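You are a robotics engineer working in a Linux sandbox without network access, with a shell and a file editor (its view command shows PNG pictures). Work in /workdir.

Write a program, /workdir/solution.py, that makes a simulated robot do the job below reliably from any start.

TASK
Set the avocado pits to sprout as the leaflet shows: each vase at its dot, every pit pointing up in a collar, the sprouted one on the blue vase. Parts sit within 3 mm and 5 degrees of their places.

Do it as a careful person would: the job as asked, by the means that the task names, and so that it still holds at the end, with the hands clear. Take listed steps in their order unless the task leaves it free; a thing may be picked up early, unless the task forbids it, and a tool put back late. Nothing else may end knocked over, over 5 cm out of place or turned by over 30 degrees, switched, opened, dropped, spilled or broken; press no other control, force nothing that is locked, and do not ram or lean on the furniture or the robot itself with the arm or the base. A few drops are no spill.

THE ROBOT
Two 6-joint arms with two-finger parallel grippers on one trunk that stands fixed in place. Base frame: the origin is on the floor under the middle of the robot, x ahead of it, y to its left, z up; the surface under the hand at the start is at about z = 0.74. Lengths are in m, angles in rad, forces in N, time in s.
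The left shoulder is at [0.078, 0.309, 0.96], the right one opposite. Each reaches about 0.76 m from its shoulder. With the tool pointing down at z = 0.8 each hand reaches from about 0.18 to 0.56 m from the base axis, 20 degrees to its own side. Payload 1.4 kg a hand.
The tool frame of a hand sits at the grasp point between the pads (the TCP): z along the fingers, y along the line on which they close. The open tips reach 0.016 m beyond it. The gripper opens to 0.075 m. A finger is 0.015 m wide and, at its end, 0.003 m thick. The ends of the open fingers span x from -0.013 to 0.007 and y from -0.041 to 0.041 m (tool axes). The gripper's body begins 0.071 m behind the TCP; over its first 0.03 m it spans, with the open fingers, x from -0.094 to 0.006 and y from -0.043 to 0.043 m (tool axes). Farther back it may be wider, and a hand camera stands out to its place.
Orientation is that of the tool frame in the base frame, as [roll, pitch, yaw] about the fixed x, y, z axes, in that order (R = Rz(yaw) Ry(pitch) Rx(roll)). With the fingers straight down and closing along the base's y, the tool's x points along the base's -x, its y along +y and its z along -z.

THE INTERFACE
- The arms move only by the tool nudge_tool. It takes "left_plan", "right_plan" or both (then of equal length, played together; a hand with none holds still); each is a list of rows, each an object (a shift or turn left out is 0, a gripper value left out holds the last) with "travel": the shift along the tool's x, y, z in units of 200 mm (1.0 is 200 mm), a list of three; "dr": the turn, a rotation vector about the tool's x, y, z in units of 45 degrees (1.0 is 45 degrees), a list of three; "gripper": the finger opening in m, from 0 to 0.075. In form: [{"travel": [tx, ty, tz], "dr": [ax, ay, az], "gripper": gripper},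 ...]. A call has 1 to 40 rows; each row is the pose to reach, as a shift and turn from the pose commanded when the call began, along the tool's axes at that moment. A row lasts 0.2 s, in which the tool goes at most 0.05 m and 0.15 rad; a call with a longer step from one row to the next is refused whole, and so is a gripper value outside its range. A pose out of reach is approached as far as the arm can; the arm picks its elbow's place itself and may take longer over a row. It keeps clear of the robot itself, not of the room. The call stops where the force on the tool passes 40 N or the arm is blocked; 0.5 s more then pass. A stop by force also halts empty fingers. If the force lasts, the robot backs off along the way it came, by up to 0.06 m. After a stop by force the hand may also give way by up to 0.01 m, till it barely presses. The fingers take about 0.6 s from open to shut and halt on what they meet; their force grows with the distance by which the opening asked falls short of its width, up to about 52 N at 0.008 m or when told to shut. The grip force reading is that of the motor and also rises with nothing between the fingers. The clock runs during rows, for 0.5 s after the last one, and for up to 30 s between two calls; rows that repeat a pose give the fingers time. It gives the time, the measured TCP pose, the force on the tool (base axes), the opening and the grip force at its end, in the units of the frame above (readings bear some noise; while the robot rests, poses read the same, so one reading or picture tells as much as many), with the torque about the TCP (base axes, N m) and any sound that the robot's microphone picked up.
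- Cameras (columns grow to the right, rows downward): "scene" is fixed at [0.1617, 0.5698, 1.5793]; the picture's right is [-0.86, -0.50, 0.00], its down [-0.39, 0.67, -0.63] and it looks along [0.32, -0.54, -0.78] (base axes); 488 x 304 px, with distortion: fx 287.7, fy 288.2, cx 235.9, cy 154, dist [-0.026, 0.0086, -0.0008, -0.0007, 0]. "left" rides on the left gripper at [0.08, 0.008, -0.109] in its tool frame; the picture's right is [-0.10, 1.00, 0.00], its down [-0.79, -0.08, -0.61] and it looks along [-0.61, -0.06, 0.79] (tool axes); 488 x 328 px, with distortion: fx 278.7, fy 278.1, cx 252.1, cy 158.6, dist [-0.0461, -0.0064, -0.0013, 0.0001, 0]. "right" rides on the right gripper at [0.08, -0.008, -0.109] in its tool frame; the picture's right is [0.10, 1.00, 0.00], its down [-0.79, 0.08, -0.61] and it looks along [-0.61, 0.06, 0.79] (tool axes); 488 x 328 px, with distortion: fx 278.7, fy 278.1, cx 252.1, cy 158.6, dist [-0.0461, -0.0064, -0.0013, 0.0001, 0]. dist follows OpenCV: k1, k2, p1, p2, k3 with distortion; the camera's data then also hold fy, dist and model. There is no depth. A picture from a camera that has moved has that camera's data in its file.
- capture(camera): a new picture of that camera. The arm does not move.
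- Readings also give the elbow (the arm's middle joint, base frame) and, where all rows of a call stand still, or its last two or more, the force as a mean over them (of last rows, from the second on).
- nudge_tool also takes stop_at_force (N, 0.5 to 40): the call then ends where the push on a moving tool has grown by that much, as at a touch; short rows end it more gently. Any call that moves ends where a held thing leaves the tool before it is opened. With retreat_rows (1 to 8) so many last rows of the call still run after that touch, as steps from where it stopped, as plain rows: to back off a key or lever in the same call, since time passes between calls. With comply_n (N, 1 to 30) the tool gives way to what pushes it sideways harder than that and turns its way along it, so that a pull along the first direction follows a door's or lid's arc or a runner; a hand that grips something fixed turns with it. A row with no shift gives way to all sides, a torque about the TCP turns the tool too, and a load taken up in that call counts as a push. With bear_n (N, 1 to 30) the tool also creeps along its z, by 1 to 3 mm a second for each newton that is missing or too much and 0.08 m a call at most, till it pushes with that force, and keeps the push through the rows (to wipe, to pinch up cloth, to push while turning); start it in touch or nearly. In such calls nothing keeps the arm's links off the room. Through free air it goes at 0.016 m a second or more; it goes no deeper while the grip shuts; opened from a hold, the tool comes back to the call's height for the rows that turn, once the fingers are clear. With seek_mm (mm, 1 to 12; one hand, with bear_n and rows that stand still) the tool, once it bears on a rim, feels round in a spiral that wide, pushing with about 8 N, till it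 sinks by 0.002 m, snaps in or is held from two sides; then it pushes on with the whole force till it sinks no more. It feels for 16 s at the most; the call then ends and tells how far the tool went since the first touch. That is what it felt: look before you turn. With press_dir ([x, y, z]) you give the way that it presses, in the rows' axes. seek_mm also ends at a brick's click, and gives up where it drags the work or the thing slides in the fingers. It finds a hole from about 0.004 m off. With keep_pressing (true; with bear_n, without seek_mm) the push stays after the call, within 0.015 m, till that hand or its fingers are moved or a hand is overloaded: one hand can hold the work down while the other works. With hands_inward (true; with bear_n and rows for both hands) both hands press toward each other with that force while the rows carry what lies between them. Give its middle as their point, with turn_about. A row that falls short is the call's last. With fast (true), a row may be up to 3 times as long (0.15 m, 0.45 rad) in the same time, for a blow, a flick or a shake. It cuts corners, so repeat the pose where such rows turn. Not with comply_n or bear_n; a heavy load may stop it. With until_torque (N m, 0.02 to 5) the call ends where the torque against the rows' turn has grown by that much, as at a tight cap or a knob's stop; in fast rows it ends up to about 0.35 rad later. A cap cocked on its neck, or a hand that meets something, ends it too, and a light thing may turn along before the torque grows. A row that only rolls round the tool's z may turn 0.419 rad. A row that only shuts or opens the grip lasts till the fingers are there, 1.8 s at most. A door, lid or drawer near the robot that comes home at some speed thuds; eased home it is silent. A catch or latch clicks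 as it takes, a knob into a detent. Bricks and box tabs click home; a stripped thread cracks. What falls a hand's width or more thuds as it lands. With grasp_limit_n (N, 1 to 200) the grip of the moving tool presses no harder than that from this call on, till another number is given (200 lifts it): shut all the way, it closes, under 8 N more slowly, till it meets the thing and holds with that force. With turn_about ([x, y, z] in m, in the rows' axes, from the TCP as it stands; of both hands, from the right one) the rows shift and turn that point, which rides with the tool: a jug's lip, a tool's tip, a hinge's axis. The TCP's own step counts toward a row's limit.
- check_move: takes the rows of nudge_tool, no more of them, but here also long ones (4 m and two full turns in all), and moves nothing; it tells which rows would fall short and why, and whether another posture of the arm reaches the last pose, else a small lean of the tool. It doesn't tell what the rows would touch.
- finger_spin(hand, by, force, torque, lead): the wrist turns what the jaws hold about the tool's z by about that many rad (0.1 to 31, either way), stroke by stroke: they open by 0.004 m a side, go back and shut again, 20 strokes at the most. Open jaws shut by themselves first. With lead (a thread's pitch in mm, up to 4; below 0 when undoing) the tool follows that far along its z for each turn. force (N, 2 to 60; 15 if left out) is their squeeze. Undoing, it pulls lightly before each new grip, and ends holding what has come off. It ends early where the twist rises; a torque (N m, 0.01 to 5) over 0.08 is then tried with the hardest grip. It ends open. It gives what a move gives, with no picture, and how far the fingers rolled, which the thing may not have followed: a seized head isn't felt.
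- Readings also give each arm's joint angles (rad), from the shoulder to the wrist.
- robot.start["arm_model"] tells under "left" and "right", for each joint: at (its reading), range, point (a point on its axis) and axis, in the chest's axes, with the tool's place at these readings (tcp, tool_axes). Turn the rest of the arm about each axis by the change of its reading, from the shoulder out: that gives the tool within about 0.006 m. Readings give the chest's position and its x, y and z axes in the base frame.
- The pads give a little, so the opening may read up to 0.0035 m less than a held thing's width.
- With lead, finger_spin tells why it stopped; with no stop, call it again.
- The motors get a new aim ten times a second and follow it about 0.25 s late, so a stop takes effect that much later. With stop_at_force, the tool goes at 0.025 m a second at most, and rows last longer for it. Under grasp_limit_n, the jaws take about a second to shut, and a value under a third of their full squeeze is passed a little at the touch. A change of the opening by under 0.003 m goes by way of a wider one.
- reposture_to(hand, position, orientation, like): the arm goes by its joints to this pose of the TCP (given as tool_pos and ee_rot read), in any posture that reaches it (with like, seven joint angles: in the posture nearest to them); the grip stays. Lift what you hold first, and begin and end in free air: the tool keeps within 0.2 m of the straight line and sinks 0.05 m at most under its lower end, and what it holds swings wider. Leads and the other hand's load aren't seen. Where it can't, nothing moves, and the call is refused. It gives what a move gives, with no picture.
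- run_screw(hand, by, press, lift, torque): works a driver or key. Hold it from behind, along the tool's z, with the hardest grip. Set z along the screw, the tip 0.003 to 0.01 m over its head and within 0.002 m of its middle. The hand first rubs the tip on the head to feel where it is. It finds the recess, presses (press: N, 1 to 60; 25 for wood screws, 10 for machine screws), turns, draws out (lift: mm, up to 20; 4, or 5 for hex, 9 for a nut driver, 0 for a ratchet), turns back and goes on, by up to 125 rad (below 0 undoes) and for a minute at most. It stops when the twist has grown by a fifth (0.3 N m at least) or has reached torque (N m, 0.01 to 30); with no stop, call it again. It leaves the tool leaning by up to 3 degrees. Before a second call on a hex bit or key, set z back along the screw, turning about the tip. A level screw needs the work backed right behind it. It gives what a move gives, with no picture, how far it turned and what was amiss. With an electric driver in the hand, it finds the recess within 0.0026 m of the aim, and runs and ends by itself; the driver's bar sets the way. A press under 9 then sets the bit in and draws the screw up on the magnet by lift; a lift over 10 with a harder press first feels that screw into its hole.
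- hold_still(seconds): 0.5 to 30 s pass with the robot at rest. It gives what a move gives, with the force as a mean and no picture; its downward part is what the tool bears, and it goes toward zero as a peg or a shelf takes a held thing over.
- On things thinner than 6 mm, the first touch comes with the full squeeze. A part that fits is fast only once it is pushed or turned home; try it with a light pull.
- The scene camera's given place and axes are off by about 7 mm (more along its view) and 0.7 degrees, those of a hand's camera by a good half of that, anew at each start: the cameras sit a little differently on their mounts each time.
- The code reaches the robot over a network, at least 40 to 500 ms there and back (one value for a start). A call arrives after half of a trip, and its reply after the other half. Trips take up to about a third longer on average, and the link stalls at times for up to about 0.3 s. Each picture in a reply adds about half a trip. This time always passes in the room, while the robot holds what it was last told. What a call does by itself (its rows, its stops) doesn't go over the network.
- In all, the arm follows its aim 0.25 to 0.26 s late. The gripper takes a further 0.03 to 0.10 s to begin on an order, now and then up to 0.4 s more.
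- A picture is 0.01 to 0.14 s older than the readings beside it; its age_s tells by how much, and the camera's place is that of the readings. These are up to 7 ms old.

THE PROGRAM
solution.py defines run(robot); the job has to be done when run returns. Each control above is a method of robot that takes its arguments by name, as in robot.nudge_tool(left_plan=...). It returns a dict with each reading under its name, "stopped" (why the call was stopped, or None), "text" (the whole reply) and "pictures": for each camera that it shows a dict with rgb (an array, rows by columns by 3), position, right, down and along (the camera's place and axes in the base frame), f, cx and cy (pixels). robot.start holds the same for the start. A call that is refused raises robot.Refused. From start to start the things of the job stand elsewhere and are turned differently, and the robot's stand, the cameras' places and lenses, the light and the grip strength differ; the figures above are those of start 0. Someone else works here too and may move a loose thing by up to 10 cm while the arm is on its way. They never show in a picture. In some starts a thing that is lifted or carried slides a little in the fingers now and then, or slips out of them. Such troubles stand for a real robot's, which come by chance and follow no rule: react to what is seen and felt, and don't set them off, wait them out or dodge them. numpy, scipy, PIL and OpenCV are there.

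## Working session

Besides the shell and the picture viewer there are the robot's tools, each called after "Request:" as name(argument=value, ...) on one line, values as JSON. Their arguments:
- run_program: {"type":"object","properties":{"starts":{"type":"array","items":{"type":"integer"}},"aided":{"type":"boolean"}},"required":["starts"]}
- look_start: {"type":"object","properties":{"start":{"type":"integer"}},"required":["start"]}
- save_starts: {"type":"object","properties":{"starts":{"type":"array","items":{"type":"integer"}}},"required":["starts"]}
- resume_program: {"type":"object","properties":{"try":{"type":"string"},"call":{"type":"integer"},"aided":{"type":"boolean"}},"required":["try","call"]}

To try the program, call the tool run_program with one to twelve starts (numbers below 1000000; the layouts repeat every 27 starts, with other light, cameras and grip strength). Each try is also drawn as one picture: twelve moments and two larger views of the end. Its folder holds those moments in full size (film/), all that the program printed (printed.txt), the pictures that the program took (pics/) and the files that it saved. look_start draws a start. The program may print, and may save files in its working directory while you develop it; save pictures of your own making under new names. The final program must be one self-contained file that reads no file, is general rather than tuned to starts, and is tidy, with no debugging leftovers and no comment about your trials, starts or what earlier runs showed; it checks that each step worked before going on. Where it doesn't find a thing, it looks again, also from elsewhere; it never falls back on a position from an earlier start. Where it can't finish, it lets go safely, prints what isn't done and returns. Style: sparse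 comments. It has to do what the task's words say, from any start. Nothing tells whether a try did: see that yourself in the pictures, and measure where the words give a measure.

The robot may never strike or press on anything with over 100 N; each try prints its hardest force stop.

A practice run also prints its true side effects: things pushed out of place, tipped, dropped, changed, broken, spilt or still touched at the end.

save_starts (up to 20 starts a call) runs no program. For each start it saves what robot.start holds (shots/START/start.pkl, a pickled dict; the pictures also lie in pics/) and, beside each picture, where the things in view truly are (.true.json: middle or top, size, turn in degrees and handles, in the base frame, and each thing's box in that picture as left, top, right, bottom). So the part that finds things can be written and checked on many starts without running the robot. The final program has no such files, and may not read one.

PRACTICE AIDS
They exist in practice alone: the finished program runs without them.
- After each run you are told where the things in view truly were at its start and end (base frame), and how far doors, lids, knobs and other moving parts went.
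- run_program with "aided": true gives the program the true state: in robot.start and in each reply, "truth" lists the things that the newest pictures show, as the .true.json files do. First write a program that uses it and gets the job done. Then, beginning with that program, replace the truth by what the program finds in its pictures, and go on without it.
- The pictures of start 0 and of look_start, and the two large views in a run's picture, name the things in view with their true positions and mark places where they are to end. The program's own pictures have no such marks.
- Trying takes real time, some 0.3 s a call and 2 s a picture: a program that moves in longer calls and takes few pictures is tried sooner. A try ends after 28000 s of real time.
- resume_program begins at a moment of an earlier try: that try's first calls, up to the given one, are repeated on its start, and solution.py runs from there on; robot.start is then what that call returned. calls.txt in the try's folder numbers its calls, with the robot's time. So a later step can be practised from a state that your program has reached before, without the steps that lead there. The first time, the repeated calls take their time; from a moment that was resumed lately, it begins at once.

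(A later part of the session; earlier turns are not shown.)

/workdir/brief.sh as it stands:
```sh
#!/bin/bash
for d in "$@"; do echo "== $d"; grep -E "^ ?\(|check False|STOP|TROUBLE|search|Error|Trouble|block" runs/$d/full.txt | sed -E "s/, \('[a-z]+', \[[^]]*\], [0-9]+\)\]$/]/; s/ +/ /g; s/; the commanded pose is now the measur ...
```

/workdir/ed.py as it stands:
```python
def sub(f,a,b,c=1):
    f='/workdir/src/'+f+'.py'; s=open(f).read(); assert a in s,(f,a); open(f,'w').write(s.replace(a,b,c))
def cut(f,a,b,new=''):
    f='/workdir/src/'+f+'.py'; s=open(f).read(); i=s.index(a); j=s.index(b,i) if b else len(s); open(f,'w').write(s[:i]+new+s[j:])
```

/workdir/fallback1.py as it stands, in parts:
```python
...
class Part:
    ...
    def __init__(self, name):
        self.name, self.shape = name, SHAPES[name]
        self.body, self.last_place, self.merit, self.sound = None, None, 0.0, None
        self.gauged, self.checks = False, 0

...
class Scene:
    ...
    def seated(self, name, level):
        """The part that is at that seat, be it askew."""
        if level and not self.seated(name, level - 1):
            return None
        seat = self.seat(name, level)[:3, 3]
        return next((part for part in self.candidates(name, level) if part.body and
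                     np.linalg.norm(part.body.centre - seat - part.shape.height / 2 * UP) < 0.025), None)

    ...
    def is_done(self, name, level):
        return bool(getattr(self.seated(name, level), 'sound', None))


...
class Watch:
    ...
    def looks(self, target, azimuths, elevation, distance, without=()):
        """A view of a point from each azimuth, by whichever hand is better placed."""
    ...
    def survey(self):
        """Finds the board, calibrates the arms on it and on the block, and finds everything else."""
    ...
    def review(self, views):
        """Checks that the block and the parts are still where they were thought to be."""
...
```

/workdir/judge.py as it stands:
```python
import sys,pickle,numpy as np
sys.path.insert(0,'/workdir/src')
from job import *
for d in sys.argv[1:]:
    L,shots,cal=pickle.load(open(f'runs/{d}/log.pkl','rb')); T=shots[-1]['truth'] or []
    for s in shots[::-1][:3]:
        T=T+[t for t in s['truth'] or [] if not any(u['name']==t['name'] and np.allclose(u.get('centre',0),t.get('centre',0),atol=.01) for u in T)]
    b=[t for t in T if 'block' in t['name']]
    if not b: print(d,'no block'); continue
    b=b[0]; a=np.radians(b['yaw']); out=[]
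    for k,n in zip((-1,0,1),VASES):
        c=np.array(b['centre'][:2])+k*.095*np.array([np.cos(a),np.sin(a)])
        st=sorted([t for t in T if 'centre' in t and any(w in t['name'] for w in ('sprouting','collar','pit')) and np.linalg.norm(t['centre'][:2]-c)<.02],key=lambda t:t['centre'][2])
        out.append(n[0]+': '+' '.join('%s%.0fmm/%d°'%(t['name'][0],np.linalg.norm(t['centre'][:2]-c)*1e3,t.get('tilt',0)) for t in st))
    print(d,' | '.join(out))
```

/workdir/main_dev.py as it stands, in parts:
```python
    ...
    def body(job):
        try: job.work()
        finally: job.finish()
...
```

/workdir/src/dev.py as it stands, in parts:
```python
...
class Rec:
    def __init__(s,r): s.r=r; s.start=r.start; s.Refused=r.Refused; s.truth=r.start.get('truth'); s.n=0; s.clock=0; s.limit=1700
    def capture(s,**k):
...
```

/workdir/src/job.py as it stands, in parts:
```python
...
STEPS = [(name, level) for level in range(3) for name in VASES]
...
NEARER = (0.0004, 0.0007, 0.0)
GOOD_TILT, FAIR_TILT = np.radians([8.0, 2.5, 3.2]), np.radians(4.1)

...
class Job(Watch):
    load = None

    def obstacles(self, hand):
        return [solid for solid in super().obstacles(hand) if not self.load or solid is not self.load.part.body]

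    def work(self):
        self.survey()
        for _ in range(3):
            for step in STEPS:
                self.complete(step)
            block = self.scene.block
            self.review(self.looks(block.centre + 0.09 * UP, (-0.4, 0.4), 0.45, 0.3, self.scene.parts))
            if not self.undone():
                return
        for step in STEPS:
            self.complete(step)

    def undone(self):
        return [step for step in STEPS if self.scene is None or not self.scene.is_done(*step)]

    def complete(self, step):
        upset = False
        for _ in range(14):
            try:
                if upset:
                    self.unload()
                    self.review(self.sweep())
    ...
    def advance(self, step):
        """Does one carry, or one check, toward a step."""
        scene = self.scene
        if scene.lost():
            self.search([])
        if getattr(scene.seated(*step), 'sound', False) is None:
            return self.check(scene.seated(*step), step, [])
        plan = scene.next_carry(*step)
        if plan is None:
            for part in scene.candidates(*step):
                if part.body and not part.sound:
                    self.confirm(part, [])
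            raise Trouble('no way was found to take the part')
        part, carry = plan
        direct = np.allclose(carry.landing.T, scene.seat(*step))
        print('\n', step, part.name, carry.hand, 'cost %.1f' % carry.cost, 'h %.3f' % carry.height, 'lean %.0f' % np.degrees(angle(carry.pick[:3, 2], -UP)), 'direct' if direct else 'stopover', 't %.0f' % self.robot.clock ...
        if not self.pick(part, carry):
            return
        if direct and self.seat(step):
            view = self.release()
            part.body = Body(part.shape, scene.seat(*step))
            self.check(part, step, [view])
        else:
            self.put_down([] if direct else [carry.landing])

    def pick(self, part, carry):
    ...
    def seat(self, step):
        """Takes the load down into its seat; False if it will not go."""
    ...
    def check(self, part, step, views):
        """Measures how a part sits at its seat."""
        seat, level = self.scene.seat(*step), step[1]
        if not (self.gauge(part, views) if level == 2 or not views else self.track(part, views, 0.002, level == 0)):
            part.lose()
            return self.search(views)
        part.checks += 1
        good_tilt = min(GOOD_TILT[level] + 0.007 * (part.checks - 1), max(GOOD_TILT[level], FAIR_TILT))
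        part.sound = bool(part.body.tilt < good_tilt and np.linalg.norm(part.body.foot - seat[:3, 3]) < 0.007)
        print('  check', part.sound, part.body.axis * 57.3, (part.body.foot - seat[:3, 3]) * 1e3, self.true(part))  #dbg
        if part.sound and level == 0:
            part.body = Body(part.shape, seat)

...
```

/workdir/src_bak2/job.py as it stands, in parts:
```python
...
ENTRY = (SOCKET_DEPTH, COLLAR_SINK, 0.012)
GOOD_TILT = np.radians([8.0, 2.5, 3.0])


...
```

```bash
cd /workdir; python - <<'E'
from ed import *
sub('job',"GOOD_TILT, FAIR_TILT = np.radians([8.0, 2.5, 3.2]), np.radians(4.1)","GOOD_TILT = np.radians([8.0, 2.5, 3.0])\nFAIR_TILT, CREEPING_TILT = np.radians([4.1, 2.0])")
cut('job',"    def work(self):","    def undone(self):",'''    def work(self):
        self.survey()
        for step in STEPS:
            self.doubt_leaning_pits()
            self.complete(step)
        for _ in range(3):
            self.review(self.looks(self.scene.block.centre + 0.09 * UP, (-0.4, 0.4), 0.45, 0.3, self.scene.parts))
            self.doubt_leaning_pits()
            carries = self.carries
            for step in self.undone():
                self.complete(step)
            if self.carries == carries:
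                return

    def doubt_leaning_pits(self):
        """A pit that leans in its collar slowly leans further, so it is due for a new check."""
        for pit in [self.scene.seated(name, 2) for name in VASES]:
            if pit and pit.sound and pit.body.tilt > CREEPING_TILT:
                pit.sound = None

''')
sub('job',"    load = None\n","    load, carries = None, 0\n")
sub('job',"        if not self.pick(part, carry):\n","        self.carries += 1\n        if not self.pick(part, carry):\n")
cut('job',"        part.checks += 1\n","        print('  check'",'''        allowed = FAIR_TILT if self.scene.is_done(*STEPS[-1]) else min(GOOD_TILT[level] + 0.007 * part.refusals, FAIR_TILT)
        upright_enough = part.body.tilt < max(allowed, GOOD_TILT[level])
        part.sound = bool(upright_enough and np.linalg.norm(part.body.foot - seat[:3, 3]) < 0.007)
        part.refusals += not part.sound
''')
sub('scene',"self.gauged, self.checks = False, 0","self.gauged, self.refusals = False, 0")
E
grep -n "checks" src/*.py; sed -n 36,70p src/job.py
```

```text
class Job(Watch):
    load, carries = None, 0

    def obstacles(self, hand):
        return [solid for solid in super().obstacles(hand) if not self.load or solid is not self.load.part.body]

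    def work(self):
        self.survey()
        for step in STEPS:
            self.doubt_leaning_pits()
            self.complete(step)
        for _ in range(3):
            self.review(self.looks(self.scene.block.centre + 0.09 * UP, (-0.4, 0.4), 0.45, 0.3, self.scene.parts))
            self.doubt_leaning_pits()
            carries = self.carries
            for step in self.undone():
                self.complete(step)
            if self.carries == carries:
                return

    def doubt_leaning_pits(self):
        """A pit that leans in its collar slowly leans further, so it is due for a new check."""
        for pit in [self.scene.seated(name, 2) for name in VASES]:
            if pit and pit.sound and pit.body.tilt > CREEPING_TILT:
                pit.sound = None

    def undone(self):
        return [step for step in STEPS if self.scene is None or not self.scene.is_done(*step)]

    def complete(self, step):
        upset = False
        for _ in range(14):
            try:
                if upset:
```

```bash
cd /workdir; python - <<'E'
from ed import *
sub('job',"    load, carries = None, 0\n","    load, carries, finishing = None, 0, False\n")
sub('job',"            self.complete(step)\n        for _ in range(3):","            self.complete(step)\n        self.finishing = True\n        for _ in range(3):")
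sub('job',"FAIR_TILT if self.scene.is_done(*STEPS[-1]) else","FAIR_TILT if self.finishing else")
sub('dev',"s.limit=1700","s.limit=3000")
E
```

```text
(no output)
```

Request:
run_program(starts=[15,17,18,21,22,23,25,26], aided=true)

```text
start 15: the program ran to its end; ended at 798 s after 457 calls; force stops 0; side effects: none; picture: runs/029_start15/film.png
truly, at the start (base frame, m): stone vase block middle [0.555, 0.05, 0.767], turned -90.0 degrees; orange sprouting vase middle [0.571, 0.375, 0.787], turned 21.0 degrees; white pit collar middle [0.435, 0.14, 0.765], turned -90.0 degrees; plain avocado pit middle [0.445, -0.16, 0.781], turned -90.0 degrees; green sprouting vase middle [0.428, 0.214, 0.797], turned 133.0 degrees; white pit collar middle [0.349, 0.119, 0.753], turned -104.0 degrees; plain avocado pit middle [0.525, -0.225, 0.781], turned -90.0 degrees; blue sprouting vase middle [0.759, 0.28, 0.764], turned -94.0 degrees; white pit collar middle [0.399, -0.027, 0.765], turned 162.0 degrees; sprouted avocado pit middle [0.606, -0.16, 0.801], turned -90.0 degrees; red tape gun middle [0.374, 0.719, 0.769], turned 10.0 degrees
truly, at the end (base frame, m): stone vase block middle [0.555, 0.05, 0.767], turned -90.0 degrees; orange sprouting vase middle [0.554, 0.145, 0.799], turned 6.0 degrees; white pit collar middle [0.555, 0.144, 0.837], turned -88.0 degrees; plain avocado pit middle [0.555, 0.144, 0.858], turned -56.0 degrees; green sprouting vase middle [0.556, 0.049, 0.809], turned 119.0 degrees; white pit collar middle [0.556, -0.047, 0.877], turned -105.0 degrees; plain avocado pit middle [0.557, 0.049, 0.878], turned -90.0 degrees; blue sprouting vase middle [0.556, -0.046, 0.819], turned -59.0 degrees; white pit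 collar middle [0.557, 0.049, 0.857], turned 175.0 degrees; sprouted avocado pit middle [0.557, -0.047, 0.919], turned -84.0 degrees
cpu 38 pics 122 done 111111111 trouble 1 [156]  check True [ 2.2  -0.1  57.26] [-0.42 -0.77  0.51] [(

start 17: the program ran to its end; ended at 3001 s after 1215 calls; force stops 0; side effects: sprouter pit1 on the floor; picture: runs/029_start17/film.png
truly, at the start (base frame, m): stone vase block middle [0.555, 0.05, 0.767], turned -90.0 degrees; orange sprouting vase middle [0.528, 0.3, 0.787], turned 58.0 degrees; white pit collar middle [0.357, 0.147, 0.759], turned 155.0 degrees; plain avocado pit middle [0.445, -0.16, 0.781], turned -90.0 degrees; green sprouting vase middle [0.447, 0.284, 0.797], turned 66.0 degrees; white pit collar middle [0.414, 0.007, 0.765], turned 7.0 degrees; plain avocado pit middle [0.525, -0.225, 0.781], turned -90.0 degrees; blue sprouting vase middle [0.587, 0.404, 0.795], turned -166.0 degrees; white pit collar middle [0.34, -0.021, 0.753], turned 83.0 degrees; sprouted avocado pit middle [0.606, -0.16, 0.801], turned -90.0 degrees; red tape gun middle [0.374, 0.719, 0.769], turned 10.0 degrees
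truly, at the end (base frame, m): stone vase block middle [0.555, 0.05, 0.767], turned -90.0 degrees; orange sprouting vase middle [0.555, 0.145, 0.799], turned 41.0 degrees; white pit collar middle [0.556, -0.044, 0.877], turned 32.0 degrees; plain avocado pit middle [0.555, 0.145, 0.858], turned -56.0 degrees; green sprouting vase middle [0.555, 0.051, 0.809], turned 39.0 degrees; white pit collar middle [0.555, 0.145, 0.837], turned 29.0 degrees; blue sprouting vase middle [0.556, -0.045, 0.819], turned 147.0 degrees; white pit collar middle [0.556, 0.052, 0.857], turned 80.0 degrees; sprouted avocado pit middle [0.606, -0.16, 0.801], turned -91.0 degrees; red tape gun middle [0.374, 0.719, 0.769], turned 10.0 degrees
truly, parts that move: brown carton right wall turns from 90 (shut) to 0 (open) degrees: 2 at the start, 2 to 2 on the way, 2 at the end; brown carton right top flap turns from 90 (shut) to 0 (open) degrees: -0 at the start, -0 to -0 on the way, -0 at the end
cpu 700 pics 442 done 111111100 trouble 11 AssertionError: time

start 18: the program ran to its end; ended at 1193 s after 510 calls; force stops 0; side effects: none; picture: runs/029_start18/film.png
truly, at the start (base frame, m): stone vase block middle [0.555, 0.05, 0.767], turned -90.0 degrees; orange sprouting vase middle [0.51, 0.261, 0.787], turned -39.0 degrees; white pit collar middle [0.345, 0.186, 0.753], turned -145.0 degrees; plain avocado pit middle [0.445, -0.16, 0.781], turned -90.0 degrees; green sprouting vase middle [0.43, 0.206, 0.797], turned 153.0 degrees; white pit collar middle [0.411, 0.088, 0.765], turned 23.0 degrees; plain avocado pit middle [0.525, -0.225, 0.781], turned -90.0 degrees; blue sprouting vase middle [0.633, 0.371, 0.807], turned -64.0 degrees; white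 pit collar middle [0.356, -0.072, 0.759], turned 83.0 degrees; sprouted avocado pit middle [0.606, -0.16, 0.801], turned -90.0 degrees; red tape gun middle [0.374, 0.719, 0.769], turned 10.0 degrees
truly, at the end (base frame, m): stone vase block middle [0.555, 0.05, 0.767], turned -90.0 degrees; orange sprouting vase middle [0.555, 0.144, 0.799], turned -50.0 degrees; white pit collar middle [0.345, 0.186, 0.753], turned -145.0 degrees; plain avocado pit middle [0.445, -0.16, 0.781], turned -91.0 degrees; green sprouting vase middle [0.556, 0.05, 0.809], turned 132.0 degrees; white pit collar middle [0.554, 0.144, 0.837], turned 35.0 degrees; plain avocado pit middle [0.525, -0.225, 0.781], turned -91.0 degrees; blue sprouting vase middle [0.554, -0.045, 0.819], turned -112.0 degrees; white pit collar middle [0.356, -0.072, 0.759], turned 83.0 degrees; sprouted avocado pit middle [0.606, -0.16, 0.801], turned -91.0 degrees; red tape gun middle [0.374, 0.719, 0.769], turned 10.0 degrees
cpu 59 pics 189 done 111100000 trouble 14 watch.Trouble: a part could not be seated

start 21: the program ran to its end; ended at 833 s after 557 calls; force stops 0; side effects: none; picture: runs/029_start21/film.png
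truly, at the start (base frame, m): stone vase block middle [0.555, 0.15, 0.767], turned -90.0 degrees; orange sprouting vase middle [0.503, 0.469, 0.787], turned -64.0 degrees; white pit collar middle [0.336, 0.24, 0.753], turned 89.0 degrees; plain avocado pit middle [0.445, -0.06, 0.781], turned -90.0 degrees; green sprouting vase middle [0.381, 0.345, 0.797], turned 105.0 degrees; white pit collar middle [0.379, 0.168, 0.765], turned -2.0 degrees; plain avocado pit middle [0.525, -0.125, 0.781], turned -90.0 degrees; blue sprouting vase middle [0.565, 0.377, 0.807], turned -25.0 degrees; white pit collar middle [0.357, 0.019, 0.759], turned -24.0 degrees; sprouted avocado pit middle [0.606, -0.06, 0.801], turned -90.0 degrees; short slate board middle [0.525, 0.15, 0.751], turned -90.0 degrees
truly, at the end (base frame, m): stone vase block middle [0.555, 0.15, 0.767], turned -90.0 degrees; orange sprouting vase middle [0.554, 0.245, 0.799], turned -90.0 degrees; white pit collar middle [0.555, 0.054, 0.877], turned 80.0 degrees; plain avocado pit middle [0.555, 0.244, 0.858], turned -57.0 degrees; green sprouting vase middle [0.554, 0.151, 0.809], turned 85.0 degrees; white pit collar middle [0.555, 0.244, 0.837], turned 19.0 degrees; plain avocado pit middle [0.553, 0.15, 0.878], turned -50.0 degrees; blue sprouting vase middle [0.556, 0.055, 0.819], turned -61.0 degrees; white pit collar middle [0.553, 0.151, 0.857], turned -142.0 degrees; sprouted avocado pit middle [0.555, 0.054, 0.919], turned -74.0 degrees
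cpu 62 pics 170 done 111111111 trouble 2 [236]    track sprout [(71, 0.75, 0.66, 1.9)] [-1.   -2.23

start 22: the program ran to its end; ended at 1472 s after 1134 calls; force stops 0; side effects: none; picture: runs/029_start22/film.png
truly, at the start (base frame, m): stone vase block middle [0.612, 0.046, 0.767], turned 79.0 degrees; orange sprouting vase middle [0.494, 0.329, 0.787], turned 42.0 degrees; white pit collar middle [0.356, 0.184, 0.754], turned -166.0 degrees; plain avocado pit middle [0.445, -0.16, 0.781], turned -90.0 degrees; green sprouting vase middle [0.41, 0.3, 0.797], turned -111.0 degrees; white pit collar middle [0.386, 0.012, 0.765], turned -89.0 degrees; plain avocado pit middle [0.525, -0.225, 0.781], turned -90.0 degrees; blue sprouting vase middle [0.612, 0.368, 0.807], turned 128.0 degrees; white pit collar middle [0.384, -0.071, 0.765], turned -140.0 degrees; sprouted avocado pit middle [0.606, -0.16, 0.801], turned -90.0 degrees; red tape gun middle [0.374, 0.719, 0.769], turned 10.0 degrees
truly, at the end (base frame, m): stone vase block middle [0.612, 0.046, 0.767], turned 79.0 degrees; orange sprouting vase middle [0.596, -0.048, 0.799], turned -50.0 degrees; white pit collar middle [0.629, 0.139, 0.877], turned 169.0 degrees; plain avocado pit middle [0.596, -0.048, 0.858], turned -84.0 degrees; green sprouting vase middle [0.612, 0.045, 0.809], turned -148.0 degrees; white pit collar middle [0.596, -0.048, 0.837], turned -105.0 degrees; plain avocado pit middle [0.613, 0.044, 0.878], turned -69.0 degrees; blue sprouting vase middle [0.629, 0.139, 0.819], turned 123.0 degrees; white pit collar middle [0.613, 0.044, 0.857], turned -115.0 degrees; sprouted avocado pit middle [0.629, 0.139, 0.919], turned -59.0 degrees; red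 tape gun middle [0.374, 0.719, 0.769], turned 10.0 degrees
truly, parts that move: brown carton right top flap turns from 90 (shut) to 0 (open) degrees: -0 at the start, -0 to -0 on the way, -0 at the end
cpu 85 pics 320 done 111111111 trouble 0 [493]    track sprout [(82, 0.82, 0.65, 1.2)] [0.36 0.67 0.6

start 23: the program ran to its end; ended at 949 s after 650 calls; force stops 0; side effects: none; picture: runs/029_start23/film.png
truly, at the start (base frame, m): stone vase block middle [0.551, 0.103, 0.767], turned -90.0 degrees; orange sprouting vase middle [0.54, 0.408, 0.787], turned 173.0 degrees; white pit collar middle [0.406, 0.227, 0.765], turned 165.0 degrees; plain avocado pit middle [0.443, -0.108, 0.781], turned -90.0 degrees; green sprouting vase middle [0.497, 0.313, 0.797], turned -90.0 degrees; white pit collar middle [0.354, 0.052, 0.754], turned -86.0 degrees; plain avocado pit middle [0.523, -0.173, 0.781], turned -90.0 degrees; blue sprouting vase middle [0.64, 0.34, 0.807], turned 134.0 degrees; white pit collar middle [0.432, 0.012, 0.765], turned -90.0 degrees; sprouted avocado pit middle [0.603, -0.107, 0.801], turned -90.0 degrees; red tape gun middle [0.374, 0.769, 0.769], turned 10.0 degrees
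truly, at the end (base frame, m): stone vase block middle [0.551, 0.103, 0.767], turned -90.0 degrees; orange sprouting vase middle [0.551, 0.197, 0.799], turned 161.0 degrees; white pit collar middle [0.552, 0.196, 0.837], turned 163.0 degrees; plain avocado pit middle [0.552, 0.196, 0.858], turned -55.0 degrees; green sprouting vase middle [0.552, 0.102, 0.809], turned -114.0 degrees; white pit collar middle [0.552, 0.008, 0.877], turned -106.0 degrees; plain avocado pit middle [0.553, 0.102, 0.878], turned -112.0 degrees; blue sprouting vase middle [0.551, 0.008, 0.819], turned 72.0 degrees; white pit collar middle [0.553, 0.102, 0.857], turned -74.0 degrees; sprouted avocado pit middle [0.553, 0.009, 0.919], turned -81.0 degrees; red tape gun middle [0.374, 0.769, 0.769], turned 10.0 degrees
truly, parts that move: brown carton right top flap turns from 90 (shut) to 0 (open) degrees: -0 at the start, -0 to -0 on the way, -0 at the end; brown carton right wall turns from 90 (shut) to 0 (open) degrees: 2 at the start, 2 to 2 on the way, 2 at the end; brown carton back wall turns from 90 (shut) to 0 (open) degrees: 178 at the start, 178 to 178 on the way, 178 at the end; brown carton back top flap turns from 90 (shut) to 0 (open) degrees: 0 at the start, 0 to 0 on the way, 0 at the end; brown carton right bottom flap turns from 90 (shut) to 0 (open) degrees: -0 at the start, -0 to -0 on the way, -0 at the end
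cpu 66 pics 191 done 111111111 trouble 0 [271]  check True [ 3.28  1.62 57.18] [-0.93  0.54  0.56] [(

start 25: the program ran to its end; ended at 1890 s after 1099 calls; force stops 0; side effects: none; picture: runs/029_start25/film.png
truly, at the start (base frame, m): stone vase block middle [0.58, 0.058, 0.767], turned -96.0 degrees; orange sprouting vase middle [0.481, 0.328, 0.787], turned -69.0 degrees; white pit collar middle [0.44, 0.057, 0.765], turned 139.0 degrees; plain avocado pit middle [0.445, -0.21, 0.781], turned -90.0 degrees; green sprouting vase middle [0.299, 0.227, 0.764], turned -94.0 degrees; white pit collar middle [0.357, 0.03, 0.754], turned 180.0 degrees; plain avocado pit middle [0.525, -0.275, 0.781], turned -90.0 degrees; blue sprouting vase middle [0.598, 0.324, 0.807], turned 47.0 degrees; white pit collar middle [0.422, -0.059, 0.765], turned 11.0 degrees; sprouted avocado pit middle [0.606, -0.21, 0.801], turned -90.0 degrees; short slate board middle [0.525, 0.0, 0.751], turned -90.0 degrees
truly, at the end (base frame, m): stone vase block middle [0.58, 0.058, 0.767], turned -96.0 degrees; orange sprouting vase middle [0.591, 0.151, 0.799], turned -84.0 degrees; white pit collar middle [0.592, 0.151, 0.837], turned 154.0 degrees; plain avocado pit middle [0.445, 0.296, 0.768], turned -163.0 degrees; green sprouting vase middle [0.581, 0.057, 0.809], turned 115.0 degrees; white pit collar middle [0.571, -0.036, 0.877], turned -163.0 degrees; plain avocado pit middle [0.592, 0.151, 0.858], turned -45.0 degrees; blue sprouting vase middle [0.571, -0.037, 0.819], turned 19.0 degrees; white pit collar middle [0.582, 0.057, 0.857], turned 37.0 degrees; sprouted avocado pit middle [0.606, -0.211, 0.801], turned -92.0 degrees; red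 tape gun middle [0.374, 0.669, 0.769], turned 10.0 degrees
cpu 110 pics 292 done 111111100 trouble 1 watch.Trouble: a part could not be seated

start 26: the program ran to its end; ended at 656 s after 392 calls; force stops 0; side effects: none; picture: runs/029_start26/film.png
truly, at the start (base frame, m): stone vase block middle [0.555, 0.05, 0.767], turned -90.0 degrees; orange sprouting vase middle [0.589, 0.408, 0.775], turned -150.0 degrees; white pit collar middle [0.442, 0.162, 0.765], turned -162.0 degrees; plain avocado pit middle [0.445, -0.16, 0.781], turned -90.0 degrees; green sprouting vase middle [0.493, 0.276, 0.797], turned 140.0 degrees; white pit collar middle [0.354, 0.133, 0.759], turned 31.0 degrees; plain avocado pit middle [0.525, -0.225, 0.781], turned -90.0 degrees; blue sprouting vase middle [0.749, 0.387, 0.764], turned -86.0 degrees; white pit collar middle [0.448, -0.028, 0.765], turned 178.0 degrees; sprouted avocado pit middle [0.606, -0.16, 0.801], turned -90.0 degrees; short slate board middle [0.525, 0.05, 0.751], turned -90.0 degrees
truly, at the end (base frame, m): stone vase block middle [0.555, 0.05, 0.767], turned -90.0 degrees; orange sprouting vase middle [0.555, 0.145, 0.799], turned -178.0 degrees; white pit collar middle [0.555, 0.145, 0.837], turned -160.0 degrees; plain avocado pit middle [0.555, 0.144, 0.858], turned -34.0 degrees; green sprouting vase middle [0.555, 0.051, 0.809], turned 113.0 degrees; white pit collar middle [0.554, -0.045, 0.877], turned -97.0 degrees; plain avocado pit middle [0.556, 0.05, 0.878], turned -65.0 degrees; blue sprouting vase middle [0.555, -0.044, 0.819], turned -43.0 degrees; white pit collar middle [0.556, 0.05, 0.857], turned -168.0 degrees; sprouted avocado pit middle [0.555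, -0.045, 0.919], turned -62.0 degrees; red tape gun middle [0.374, 0.719, 0.769], turned 10.0 degrees
truly, parts that move: brown carton right wall turns from 90 (shut) to 0 (open) degrees: 2 at the start, 2 to 2 on the way, 2 at the end; brown carton right bottom flap turns from 90 (shut) to 0 (open) degrees: -0 at the start, -0 to -0 on the way, -0 at the end; brown carton back top flap turns from 90 (shut) to 0 (open) degrees: 0 at the start, 0 to 0 on the way, 0 at the end; brown carton back wall turns from 90 (shut) to 0 (open) degrees: 178 at the start, 178 to 178 on the way, 178 at the end; brown carton back bottom flap turns from 90 (shut) to 0 (open) degrees: 0 at the start, 0 to 0 on the way, 0 at the end
cpu 37 pics 92 done 111111111 trouble 0 [104]    track sprout [(91, 0.67, 0.73, 1.7)] [ 0.7  -0.62
```

```bash
cd /workdir; python judge.py $(cd runs; ls -d 029*); ./brief.sh 029_start17 | head -24;  ./brief.sh 029_start18 | head -12; ./brief.sh 029_start25; ./brief.sh 029_start22
```

```text
029_start15 o: o1mm/0° w1mm/0° p1mm/2° | g: g1mm/0° w2mm/0° p2mm/3° | b: b1mm/0° w2mm/0° s3mm/2°
029_start17 o: o0mm/0° w0mm/0° p0mm/1° | g: g1mm/0° w2mm/0° | b: b1mm/0° w1mm/0°
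029_start18 o: o1mm/0° w1mm/0° | g: g1mm/0° | b: b1mm/0°
029_start21 o: o1mm/0° w1mm/0° p1mm/1° | g: g1mm/0° w2mm/0° p2mm/2° | b: b1mm/0° w1mm/0° s1mm/1°
029_start22 o: o2mm/0° w2mm/0° p2mm/2° | g: g1mm/0° w2mm/0° p2mm/3° | b: b1mm/0° w1mm/0° s1mm/0°
029_start23 o: o1mm/0° w2mm/0° p2mm/3° | g: g1mm/0° w2mm/0° p2mm/2° | b: b0mm/0° w1mm/0° s2mm/3°
029_start25 o: o2mm/0° w3mm/0° p3mm/1° | g: g1mm/0° w2mm/0° | b: b1mm/0° w1mm/0°
029_start26 o: o0mm/0° w0mm/0° p1mm/1° | g: g1mm/0° w1mm/0° p1mm/1° | b: b1mm/0° w1mm/0° s0mm/2°
== 029_start17
 (orange, 0) orange left 0.3 h 0.037 lean 30 t 58
 (green, 0) green left 0.3 h 0.057 lean 40 t 107
 (blue, 0) blue left 0.3 h 0.077 lean 40 t 144
 (blue, 0) blue left 0.3 h 0.077 lean 40 t 236
 (orange, 1) collar left 0.1 h 0.021 lean 25 t 310
 (green, 1) collar right 0.1 h 0.021 lean 40 t 352
 (blue, 1) collar right 0.8 h 0.021 lean 20 t 401
 (orange, 2) pit left 0.9 h 0.021 lean 40 t 453
 (green, 2) pit right 1.0 h 0.021 lean 40 t 515
 STOP row 7 (right hand): the held thing left the tool [ 0.7 0.2 -0.1] 0.0162 
 TROUBLE the lift was stopped
 (green, 2) pit right 9.9 h 0.021 lean 13 stopover t 600
 STOP row 37 (right hand): the held thing left the tool [0.4 1.1 0.5] 0.0147 
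 TROUBLE the right arm found no free way
 search [pit] [0.23 0.02 0.76]
 search [pit] [ 0.32 -0.25 0.76]
 search [pit] [ 0.77 -0.43 0.76]
 search [pit] [0.26 0.47 0.76]
 search [pit] [ 0.26 -0.43 0.76]
 search [pit] [0.8 0.47 0.76]
 search [pit] [ 0.8 -0.22 0.76]
 search [pit] [ 0.44 -0.49 0.76]
 search [pit] [0.2 0.14 0.76]
== 029_start18
 (orange, 0) orange left 0.3 h 0.037 lean 35 t 88
 (green, 0) green left 0.3 h 0.057 lean 40 t 148
 (blue, 0) blue left 0.3 h 0.077 lean 45 t 246
 (orange, 1) collar left 0.1 h 0.021 lean 25 t 310
 (green, 1) collar right 0.2 h 0.021 lean 45 t 360
 STOP fell short [0.1 0.6 1.1] 0.0715 t angles: [1.187, 0.663, 0.0, 1.618, 0.188, 2.007, 0.592]
 TROUBLE the right arm found no free way
 (green, 1) collar right 0.2 h 0.021 lean 45 t 420
 STOP fell short [ 0.4 -0.5 1.6] 0.0718 nt angles: [1.187, 0.644, 0.0, 1.649, 0.166, 2.002, 0.586]
 TROUBLE the right arm found no free way
 (green, 1) collar right 0.2 h 0.021 lean 45 t 483
== 029_start25
 (orange, 0) orange left 0.3 h 0.037 lean 40 t 119
 (green, 0) green left 4.9 h 0.057 lean 15 stopover t 170
 (green, 0) green left 0.7 h 0.057 lean 37 t 210
 (green, 0) green left 0.6 h 0.057 lean 33 t 222
 (blue, 0) blue left 0.3 h 0.077 lean 40 t 268
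 (blue, 0) blue left 0.3 h 0.077 lean 40 t 384
 (blue, 0) blue left 0.3 h 0.077 lean 40 t 494
 (blue, 0) blue left 0.3 h 0.077 lean 40 t 603
 (blue, 0) blue left 0.3 h 0.077 lean 40 t 708
 (orange, 1) collar left 0.1 h 0.021 lean 25 t 755
 (green, 1) collar left 0.1 h 0.021 lean 40 t 797
 (blue, 1) collar right 0.2 h 0.021 lean 35 t 845
 (orange, 2) pit left 1.0 h 0.021 lean 45 t 898
[241] STOP row 19 (left hand): the held thing left the tool [-2.8 1.6 -1.5] 0.0158 
 TROUBLE the left arm found no free way
 (orange, 2) pit right 5.0 h 0.021 lean 15 stopover t 985
 (orange, 2) pit left 1.0 h 0.021 lean 45 t 1034
 (green, 2) pit right 9.6 h 0.021 lean 49 stopover t 1106
 (green, 2) pit left 9.1 h 0.021 lean 15 stopover t 1167
 (green, 2) pit left 9.1 h 0.021 lean 13 stopover t 1226
 (green, 2) pit left 9.1 h 0.021 lean 14 stopover t 1285
 (green, 2) pit left 9.1 h 0.021 lean 14 stopover t 1338
 (green, 2) pit left 9.1 h 0.021 lean 14 stopover t 1390
 (green, 2) pit left 9.1 h 0.021 lean 14 stopover t 1443
 (green, 2) pit left 9.1 h 0.021 lean 14 stopover t 1494
 (green, 2) pit left 9.1 h 0.021 lean 14 stopover t 1547
 (green, 2) pit left 9.1 h 0.021 lean 14 stopover t 1603
 (green, 2) pit left 9.1 h 0.021 lean 14 stopover t 1662
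 (green, 2) pit left 9.1 h 0.021 lean 14 stopover t 1721
 (green, 2) pit left 9.1 h 0.021 lean 14 stopover t 1772
 (green, 2) pit left 9.1 h 0.021 lean 13 stopover t 1826
 raise Trouble(a part could not be seated)
watch.Trouble: a part could not be seated
== 029_start22
 (orange, 0) orange left 0.6 h 0.037 lean 45 t 94
[3] search [orange] [0.44 0.41 0.76]
 (orange, 0) orange left 0.6 h 0.037 lean 45 t 129
 (green, 0) green left 0.3 h 0.057 lean 40 t 174
 (green, 0) green left 0.3 h 0.057 lean 40 t 263
 (green, 0) green left 0.3 h 0.057 lean 40 t 345
 (green, 0) green left 0.3 h 0.057 lean 40 t 427
 (green, 0) green left 0.3 h 0.057 lean 40 t 511
 (blue, 0) blue left 0.3 h 0.077 lean 40 t 547
 (blue, 0) blue left 0.3 h 0.077 lean 40 t 632
 (blue, 0) blue left 0.3 h 0.077 lean 40 t 718
 (blue, 0) blue left 0.3 h 0.077 lean 40 t 805
 (blue, 0) blue left 0.3 h 0.077 lean 40 t 890
 (blue, 0) blue left 0.3 h 0.077 lean 40 t 974
 (orange, 1) collar right 0.1 h 0.021 lean 40 t 1015
 (green, 1) collar left 0.1 h 0.021 lean 45 t 1056
 (blue, 1) collar left 0.5 h 0.021 lean 40 t 1106
 (orange, 2) pit right 1.0 h 0.021 lean 40 t 1165
 (green, 2) pit right 3.0 h 0.021 lean 50 t 1234
 (blue, 2) sprout right 6.6 h 0.021 lean 55 stopover t 1299
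 (blue, 2) sprout left 2.4 h 0.021 lean 46 t 1345
[476] check False [ 2.97 2.25 57.18] [-0.35 -0.88 0.06] [(white, [0.63, 0.138, 0.877], 0)]
 (blue, 2) sprout left 3.7 h 0.021 lean 42 t 1404
```

```bash
cd /workdir; awk '/green., 0/{n++} n==1' runs/029_start22/full.txt | cut -c1-170 | head -50
```

```text
 ('green', 0) green left cost 0.3 h 0.057 lean 40 direct t 174
    track green [(129, 0.69, 0.94, 2.1), (129, 0.7, 0.98, 0.0)] [ 2.19 -1.01 -0.66]
[15]    track green [(214, 0.52, 0.97, 1.1), (214, 0.5, 0.96, 0.2)] [-0.79  0.78  1.92]
[16]    at [ 0.02  0.   -0.56] [ 0.4 -0.8 -0.6]
    shut 0.0464 [-0.05  0.21  0.42]
    in hand [(199, 0.56, [0.1, -0.4, -0.0, 0.2, -0.0, 0.2]), (206, 0.59, [0.2, -0.4, -0.1, 2.0, 0.3, -1.4])] 0.0464
[17]    in hand [(199, 0.47, [0.0, -0.4, -0.0, 0.1, -0.1, 0.3]), (196, 0.53, [0.0, -1.0, -0.0, -1.1, -0.2, 1.6]), (195, 0.52, [0.0, -1.1, -0.0, -1.2, -0.2, 1.7]), (195, 0
[18]    under 61 0.76 [-1.8  -1.99 -0.67] False
[19]      lower [-1.85  1.75  3.94] [ 2.8 -0.5 -0.8] lag -3.0
      lower [-0.68  0.7   0.04] [ 1.8 -0.3 -1.1] lag -1.0
    in hand [(199, 0.46, [-0.0, -0.4, 0.0, 0.0, -0.2, 0.2]), (195, 0.49, [0.0, -1.1, 0.0, -1.1, -0.2, 1.5]), (195, 0.5, [0.0, -1.1, 0.0, -1.1, -0.2, 1.5]), (195, 0.5, [0.
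[20]    under 78 0.8 [-1.65 -1.09 -0.98] False
[21]      lower [-1.18 -0.29 -0.14] [-2.4  0.9 -0.3] lag -2.0
    in hand [(200, 0.42, [-0.1, -0.5, 0.1, 0.2, -0.1, 0.4]), (195, 0.46, [-0.1, -0.8, 0.1, -1.0, -0.1, 1.6]), (195, 0.46, [-0.1, -0.8, 0.1, -1.1, -0.1, 1.7]), (195, 0.46,
[22]    under 90 0.73 [-1.8  -1.19 -0.87] False
[23]      lower [ 0.54  0.31 18.12] [-1.1  1.1  0.3] lag -0.5
      lower [ 2.61 -0.77 16.86] [-3.6  1.1 -0.3] lag 0.7
      lower [ 3.39 -1.09 16.02] [ 2.2 -0.5  2. ] lag 2.8
      lower [ 3.35 -1.1  16.43] [-0.1  0.7  0.3] lag 3.7
  down [ 3.35 -1.1  16.43] [('green', [0.608, 0.047, 0.828], 1), ('orange', [0.595, -0.048, 0.799], 0)]
    in hand [(200, 0.48, [0.1, 0.8, -0.1, 0.1, -0.3, 0.2]), (196, 0.48, [0.1, 3.5, -0.0, -0.6, -0.2, 0.2]), (196, 0.49, [0.1, 3.6, -0.1, -0.6, -0.2, 0.2]), (196, 0.49, [0
[24]    under 82 0.74 [-1.29 -0.72  0.06] False
[25]      lower [-2.55  0.58 -3.76] [ 2.1 -1.2 -1.2] lag -4.2
    in hand [(199, 0.43, [0.0, 0.3, -0.0, 0.1, -0.2, 0.1]), (196, 0.45, [0.1, 1.9, -0.1, -0.9, -0.2, 1.0]), (197, 0.45, [0.1, 2.0, -0.1, -1.0, -0.2, 1.1]), (197, 0.45, [0
[26]    under 88 0.72 [-0.79 -0.12  0.11] False
[27]    in hand [(200, 0.44, [0.1, 0.3, -0.1, 0.0, -0.1, 0.1]), (196, 0.45, [0.1, 3.7, -0.1, -0.5, -0.2, 0.2]), (196, 0.46, [0.1, 3.7, -0.1, -0.5, -0.2, 0.3]), (196, 0.45
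[28]    under 88 0.72 [-0.79 -0.12  0.12] False
[29]      lower [-0.64  0.28 18.15] [-2.2  0.7 -0.7] lag -0.4
      lower [ 0.37 -0.08 16.79] [-4.1  1.7 -0.6] lag 0.5
      lower [ 1.13 -0.63 16.42] [1.2 0.  2. ] lag 2.4
      lower [ 2.04 -1.91 16.23] [ 1.4 -1.4  2.2] lag 3.4
  down [ 2.04 -1.91 16.23] [('green', [0.605, 0.048, 0.828], 5), ('orange', [0.595, -0.048, 0.799], 0)]
    in hand [(198, 0.47, [-0.0, 0.4, 0.0, -0.1, -0.4, -0.2]), (197, 0.48, [-0.0, 0.6, 0.0, -0.0, -0.5, -0.4]), (197, 0.48, [-0.0, 0.7, 0.0, -0.1, -0.5, -0.3]), (198, 0.48
[30]    under 80 0.75 [-0.83 -0.05  0.34] False
[31]      lower [-1.57  0.29 -0.24] [ 1.8  0.1 -0.2] lag -0.7
    in hand [(199, 0.47, [-0.0, 0.3, 0.0, -0.1, -0.5, -0.2]), (196, 0.47, [0.0, 0.5, 0.0, 0.1, -0.4, -0.4]), (193, 0.4, [0.1, 0.7, -0.0, -2.4, -0.2, 1.9]), (195, 0.41, [-
[32]    under 81 0.75 [-1.17  0.23 -0.56] False
[33]      lower [-0.97  0.55  0.11] [-0.5 -0.6  0. ] lag -0.3
    in hand [(198, 0.45, [-0.1, -0.1, 0.1, -0.1, -0.5, -0.2]), (194, 0.44, [0.0, 3.0, -0.0, -1.5, -0.2, -0.1]), (194, 0.44, [0.0, 3.0, -0.0, -1.7, -0.2, 0.1]), (194, 0.44
[34]    under 84 0.73 [-1.05  0.57 -1.23] False
[35]      lower [-0.15 -0.07 19.  ] [ 1.4  0.  -0.6] lag -0.2
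      lower [ 1.36 -1.01 17.56] [-3.5  1.3  0.6] lag 2.0
      lower [ 2.59 -1.58 18.33] [ 1.3 -1.9  1.7] lag 3.4
      lower [ 3.04 -1.42 16.88] [-2.5  0.8 -0.5] lag 4.3
      lower [ 3.45 -1.68 17.09] [ 0.6 -1.6  1.7] lag 5.5
  down [ 3.45 -1.68 17.09] [('green', [0.608, 0.048, 0.829], 8), ('orange', [0.595, -0.048, 0.799], 0)]
    in hand [(200, 0.31, [-0.1, -0.5, 0.1, -0.3, -0.5, -0.4]), (204, 0.4, [0.0, 0.9, -0.0, 1.6, -0.2, -2.7]), (207, 0.4, [0.1, 0.9, -0.1, 2.0, -0.1, -3.1]), (206, 0.41, [
[36]    under 79 0.83 [-1.03  0.3  -0.24] False
[37]    in hand [(208, 0.41, [0.0, -0.4, -0.0, 0.0, 0.0, -0.2]), (204, 0.39, [-0.1, 0.1, 0.1, -0.6, -0.3, 0.7]), (203, 0.38, [0.0, -0.1, 0.0, -1.1, -0.4, 1.2]), (203, 0.3
[38]    under 80 0.82 [-1.07  0.33 -0.27] False
```

```bash
cd /workdir; cat sheet.py; python sheet.py 029_start22 15 16 17 22 23 35; awk '/green., 0/{n++} n>=1' runs/029_start22/full.txt | grep -E "down|^ \(" | cut -c1-100 | head -64
```

```text
import sys,glob,cv2,numpy as np
fs=[]
for a in sys.argv[1:]:
    if '_' in a: d=a
    else: fs.append(f'runs/{d}/fit{int(a):03d}.jpg')
ims=[cv2.imread(f) for f in fs]
c=2 if len(ims)<=4 else 3
k=.75 if c==2 else .6
ims=[cv2.resize(i,None,fx=k,fy=k,interpolation=cv2.INTER_AREA) for i in ims]
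ims+=[ims[0]*0]*(-len(ims)%c)
cv2.imwrite('v/sheet.png',np.vstack([np.hstack(ims[i:i+c]) for i in range(0,len(ims),c)]))
 ('green', 0) green left cost 0.3 h 0.057 lean 40 direct t 174
  down [ 3.35 -1.1  16.43] [('green', [0.608, 0.047, 0.828], 1), ('orange', [0.595, -0.048, 0.799], 
  down [ 2.04 -1.91 16.23] [('green', [0.605, 0.048, 0.828], 5), ('orange', [0.595, -0.048, 0.799], 
  down [ 3.45 -1.68 17.09] [('green', [0.608, 0.048, 0.829], 8), ('orange', [0.595, -0.048, 0.799], 
  down [ 1.8   0.41 17.53] [('green', [0.607, 0.05, 0.827], 10), ('orange', [0.595, -0.048, 0.799], 
  down [ 2.36 -1.45 17.93] [('green', [0.61, 0.047, 0.827], 13), ('orange', [0.595, -0.048, 0.799], 
  down [ 2.15  0.11 17.27] [('green', [0.605, 0.049, 0.828], 12), ('orange', [0.595, -0.048, 0.799],
 ('green', 0) green left cost 0.3 h 0.057 lean 40 direct t 263
  down [ 2.01  0.1  17.51] [('green', [0.607, 0.049, 0.828], 1), ('orange', [0.595, -0.048, 0.799], 
  down [ 2.8  -2.13 17.78] [('green', [0.606, 0.049, 0.83], 2), ('orange', [0.595, -0.048, 0.799], 0
  down [ 0.94 -0.37 17.4 ] [('green', [0.606, 0.049, 0.827], 1), ('orange', [0.595, -0.048, 0.799], 
  down [ 1.76 -0.4  19.08] [('green', [0.607, 0.049, 0.827], 3), ('orange', [0.595, -0.048, 0.799], 
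  down [ 2.41 -0.26 18.13] [('green', [0.609, 0.048, 0.827], 4), ('orange', [0.595, -0.048, 0.799], 
  down [ 1.79 -0.04 18.03] [('green', [0.605, 0.05, 0.827], 5), ('orange', [0.595, -0.048, 0.799], 0
 ('green', 0) green left cost 0.3 h 0.057 lean 40 direct t 345
  down [ 0.86 -0.55 16.82] [('green', [0.606, 0.049, 0.829], 1), ('orange', [0.596, -0.048, 0.799], 
  down [ 1.79 -1.26 17.18] [('green', [0.606, 0.049, 0.829], 2), ('orange', [0.596, -0.048, 0.799], 
  down [ 2.42 -0.76 18.78] [('green', [0.608, 0.049, 0.829], 2), ('orange', [0.596, -0.048, 0.799], 
  down [ 1.73 -1.21 19.41] [('green', [0.604, 0.05, 0.827], 5), ('orange', [0.596, -0.048, 0.799], 0
  down [ 1.09 -0.72 18.7 ] [('green', [0.608, 0.048, 0.826], 5), ('orange', [0.596, -0.048, 0.799], 
  down [ 1.81 -1.35 19.96] [('green', [0.604, 0.05, 0.827], 5), ('orange', [0.596, -0.048, 0.799], 0
 ('green', 0) green left cost 0.3 h 0.057 lean 40 direct t 427
  down [ 2.65 -1.71 17.54] [('green', [0.608, 0.048, 0.827], 1), ('orange', [0.596, -0.048, 0.799], 
  down [ 1.11 -0.16 16.3 ] [('green', [0.606, 0.049, 0.827], 3), ('orange', [0.596, -0.048, 0.799], 
  down [ 2.16 -0.84 16.42] [('green', [0.607, 0.048, 0.827], 1), ('orange', [0.596, -0.048, 0.799], 
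  down [ 2.14 -0.85 18.45] [('green', [0.605, 0.05, 0.827], 4), ('orange', [0.596, -0.048, 0.799], 0
  down [ 1.91 -1.34 18.34] [('green', [0.608, 0.048, 0.828], 5), ('orange', [0.596, -0.048, 0.799], 
  down [ 1.34 -0.22 18.56] [('green', [0.604, 0.05, 0.827], 7), ('orange', [0.596, -0.048, 0.799], 0
 ('green', 0) green left cost 0.3 h 0.057 lean 40 direct t 511
  down [-0.26 -0.06  0.38] [('green', [0.612, 0.046, 0.828], 1), ('orange', [0.596, -0.048, 0.799], 
 ('blue', 0) blue left cost 0.3 h 0.077 lean 40 direct t 547
  down [ 1.9  -0.34 16.1 ] [('blue', [0.623, 0.142, 0.839], 1), ('green', [0.612, 0.045, 0.809], 0)]
  down [ 0.53 -0.24 16.88] [('blue', [0.623, 0.141, 0.838], 2), ('green', [0.612, 0.045, 0.809], 0)]
  down [ 3.51 -0.76 17.31] [('blue', [0.624, 0.14, 0.839], 2), ('green', [0.612, 0.045, 0.809], 0)]
  down [ 1.78 -0.4  18.25] [('blue', [0.621, 0.142, 0.837], 2), ('green', [0.612, 0.045, 0.809], 0)]
  down [ 1.45  0.25 18.  ] [('blue', [0.625, 0.141, 0.839], 3), ('green', [0.612, 0.045, 0.809], 0)]
  down [ 2.09 -1.06 18.69] [('blue', [0.62, 0.142, 0.837], 5), ('green', [0.612, 0.045, 0.809], 0)]
 ('blue', 0) blue left cost 0.3 h 0.077 lean 40 direct t 632
  down [ 1.85 -0.17 12.19] [('blue', [0.625, 0.141, 0.838], 0), ('green', [0.612, 0.045, 0.809], 0)]
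  down [ 1.64 -0.63 16.37] [('blue', [0.624, 0.141, 0.837], 1), ('green', [0.612, 0.045, 0.809], 0)]
  down [ 2.17 -1.3  13.95] [('blue', [0.623, 0.142, 0.838], 3), ('green', [0.612, 0.045, 0.809], 0)]
  down [ 1.83 -1.25 17.97] [('blue', [0.622, 0.142, 0.839], 2), ('green', [0.612, 0.045, 0.809], 0)]
  down [ 1.25  0.1  16.12] [('blue', [0.625, 0.142, 0.837], 2), ('green', [0.612, 0.045, 0.809], 0)]
  down [ 2.31 -0.99 18.09] [('blue', [0.621, 0.142, 0.837], 3), ('green', [0.612, 0.045, 0.809], 0)]
 ('blue', 0) blue left cost 0.3 h 0.077 lean 40 direct t 718
  down [ 2.13 -0.34 16.96] [('blue', [0.626, 0.141, 0.837], 1), ('green', [0.612, 0.045, 0.809], 0)]
  down [ 3.61 -1.13 16.88] [('blue', [0.625, 0.14, 0.838], 2), ('green', [0.612, 0.045, 0.809], 0)]
  down [ 2.52 -0.39 17.14] [('blue', [0.622, 0.142, 0.838], 6), ('green', [0.612, 0.045, 0.809], 0)]
  down [ 2.96 -1.14 17.93] [('blue', [0.62, 0.141, 0.837], 10), ('green', [0.612, 0.045, 0.809], 0)]
  down [ 2.29 -0.77 18.55] [('blue', [0.623, 0.141, 0.837], 14), ('green', [0.612, 0.045, 0.809], 0)
  down [ 0.45 -0.37 17.67] [('blue', [0.622, 0.142, 0.837], 1), ('green', [0.612, 0.045, 0.809], 0)]
 ('blue', 0) blue left cost 0.3 h 0.077 lean 40 direct t 805
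  down [ 1.22 -0.91 17.67] [('blue', [0.626, 0.14, 0.837], 0), ('green', [0.612, 0.045, 0.809], 0)]
  down [ 0.96  0.   17.99] [('blue', [0.626, 0.142, 0.84], 2), ('green', [0.612, 0.045, 0.809], 0)]
  down [ 2.6  -0.97 17.08] [('blue', [0.627, 0.14, 0.839], 2), ('green', [0.612, 0.045, 0.809], 0)]
  down [ 2.69 -1.42 19.19] [('blue', [0.62, 0.143, 0.838], 2), ('green', [0.612, 0.045, 0.809], 0)]
  down [ 1.85 -0.31 18.02] [('blue', [0.623, 0.142, 0.837], 3), ('green', [0.612, 0.045, 0.809], 0)]
  down [ 1.69 -0.2  19.06] [('blue', [0.618, 0.143, 0.837], 4), ('green', [0.612, 0.045, 0.809], 0)]
 ('blue', 0) blue left cost 0.3 h 0.077 lean 40 direct t 890
  down [ 2.8  -0.25 18.53] [('blue', [0.626, 0.142, 0.837], 1), ('green', [0.612, 0.045, 0.809], 0)]
  down [ 0.62 -0.21 16.88] [('blue', [0.623, 0.141, 0.838], 2), ('green', [0.612, 0.045, 0.809], 0)]
  down [ 2.14 -1.   17.7 ] [('blue', [0.623, 0.141, 0.838], 0), ('green', [0.612, 0.045, 0.809], 0)]
  down [ 1.65 -0.17 18.77] [('blue', [0.621, 0.143, 0.837], 2), ('green', [0.612, 0.045, 0.809], 0)]
  down [ 1.14 -0.26 19.72] [('blue', [0.624, 0.141, 0.837], 3), ('green', [0.612, 0.045, 0.809], 0)]
```

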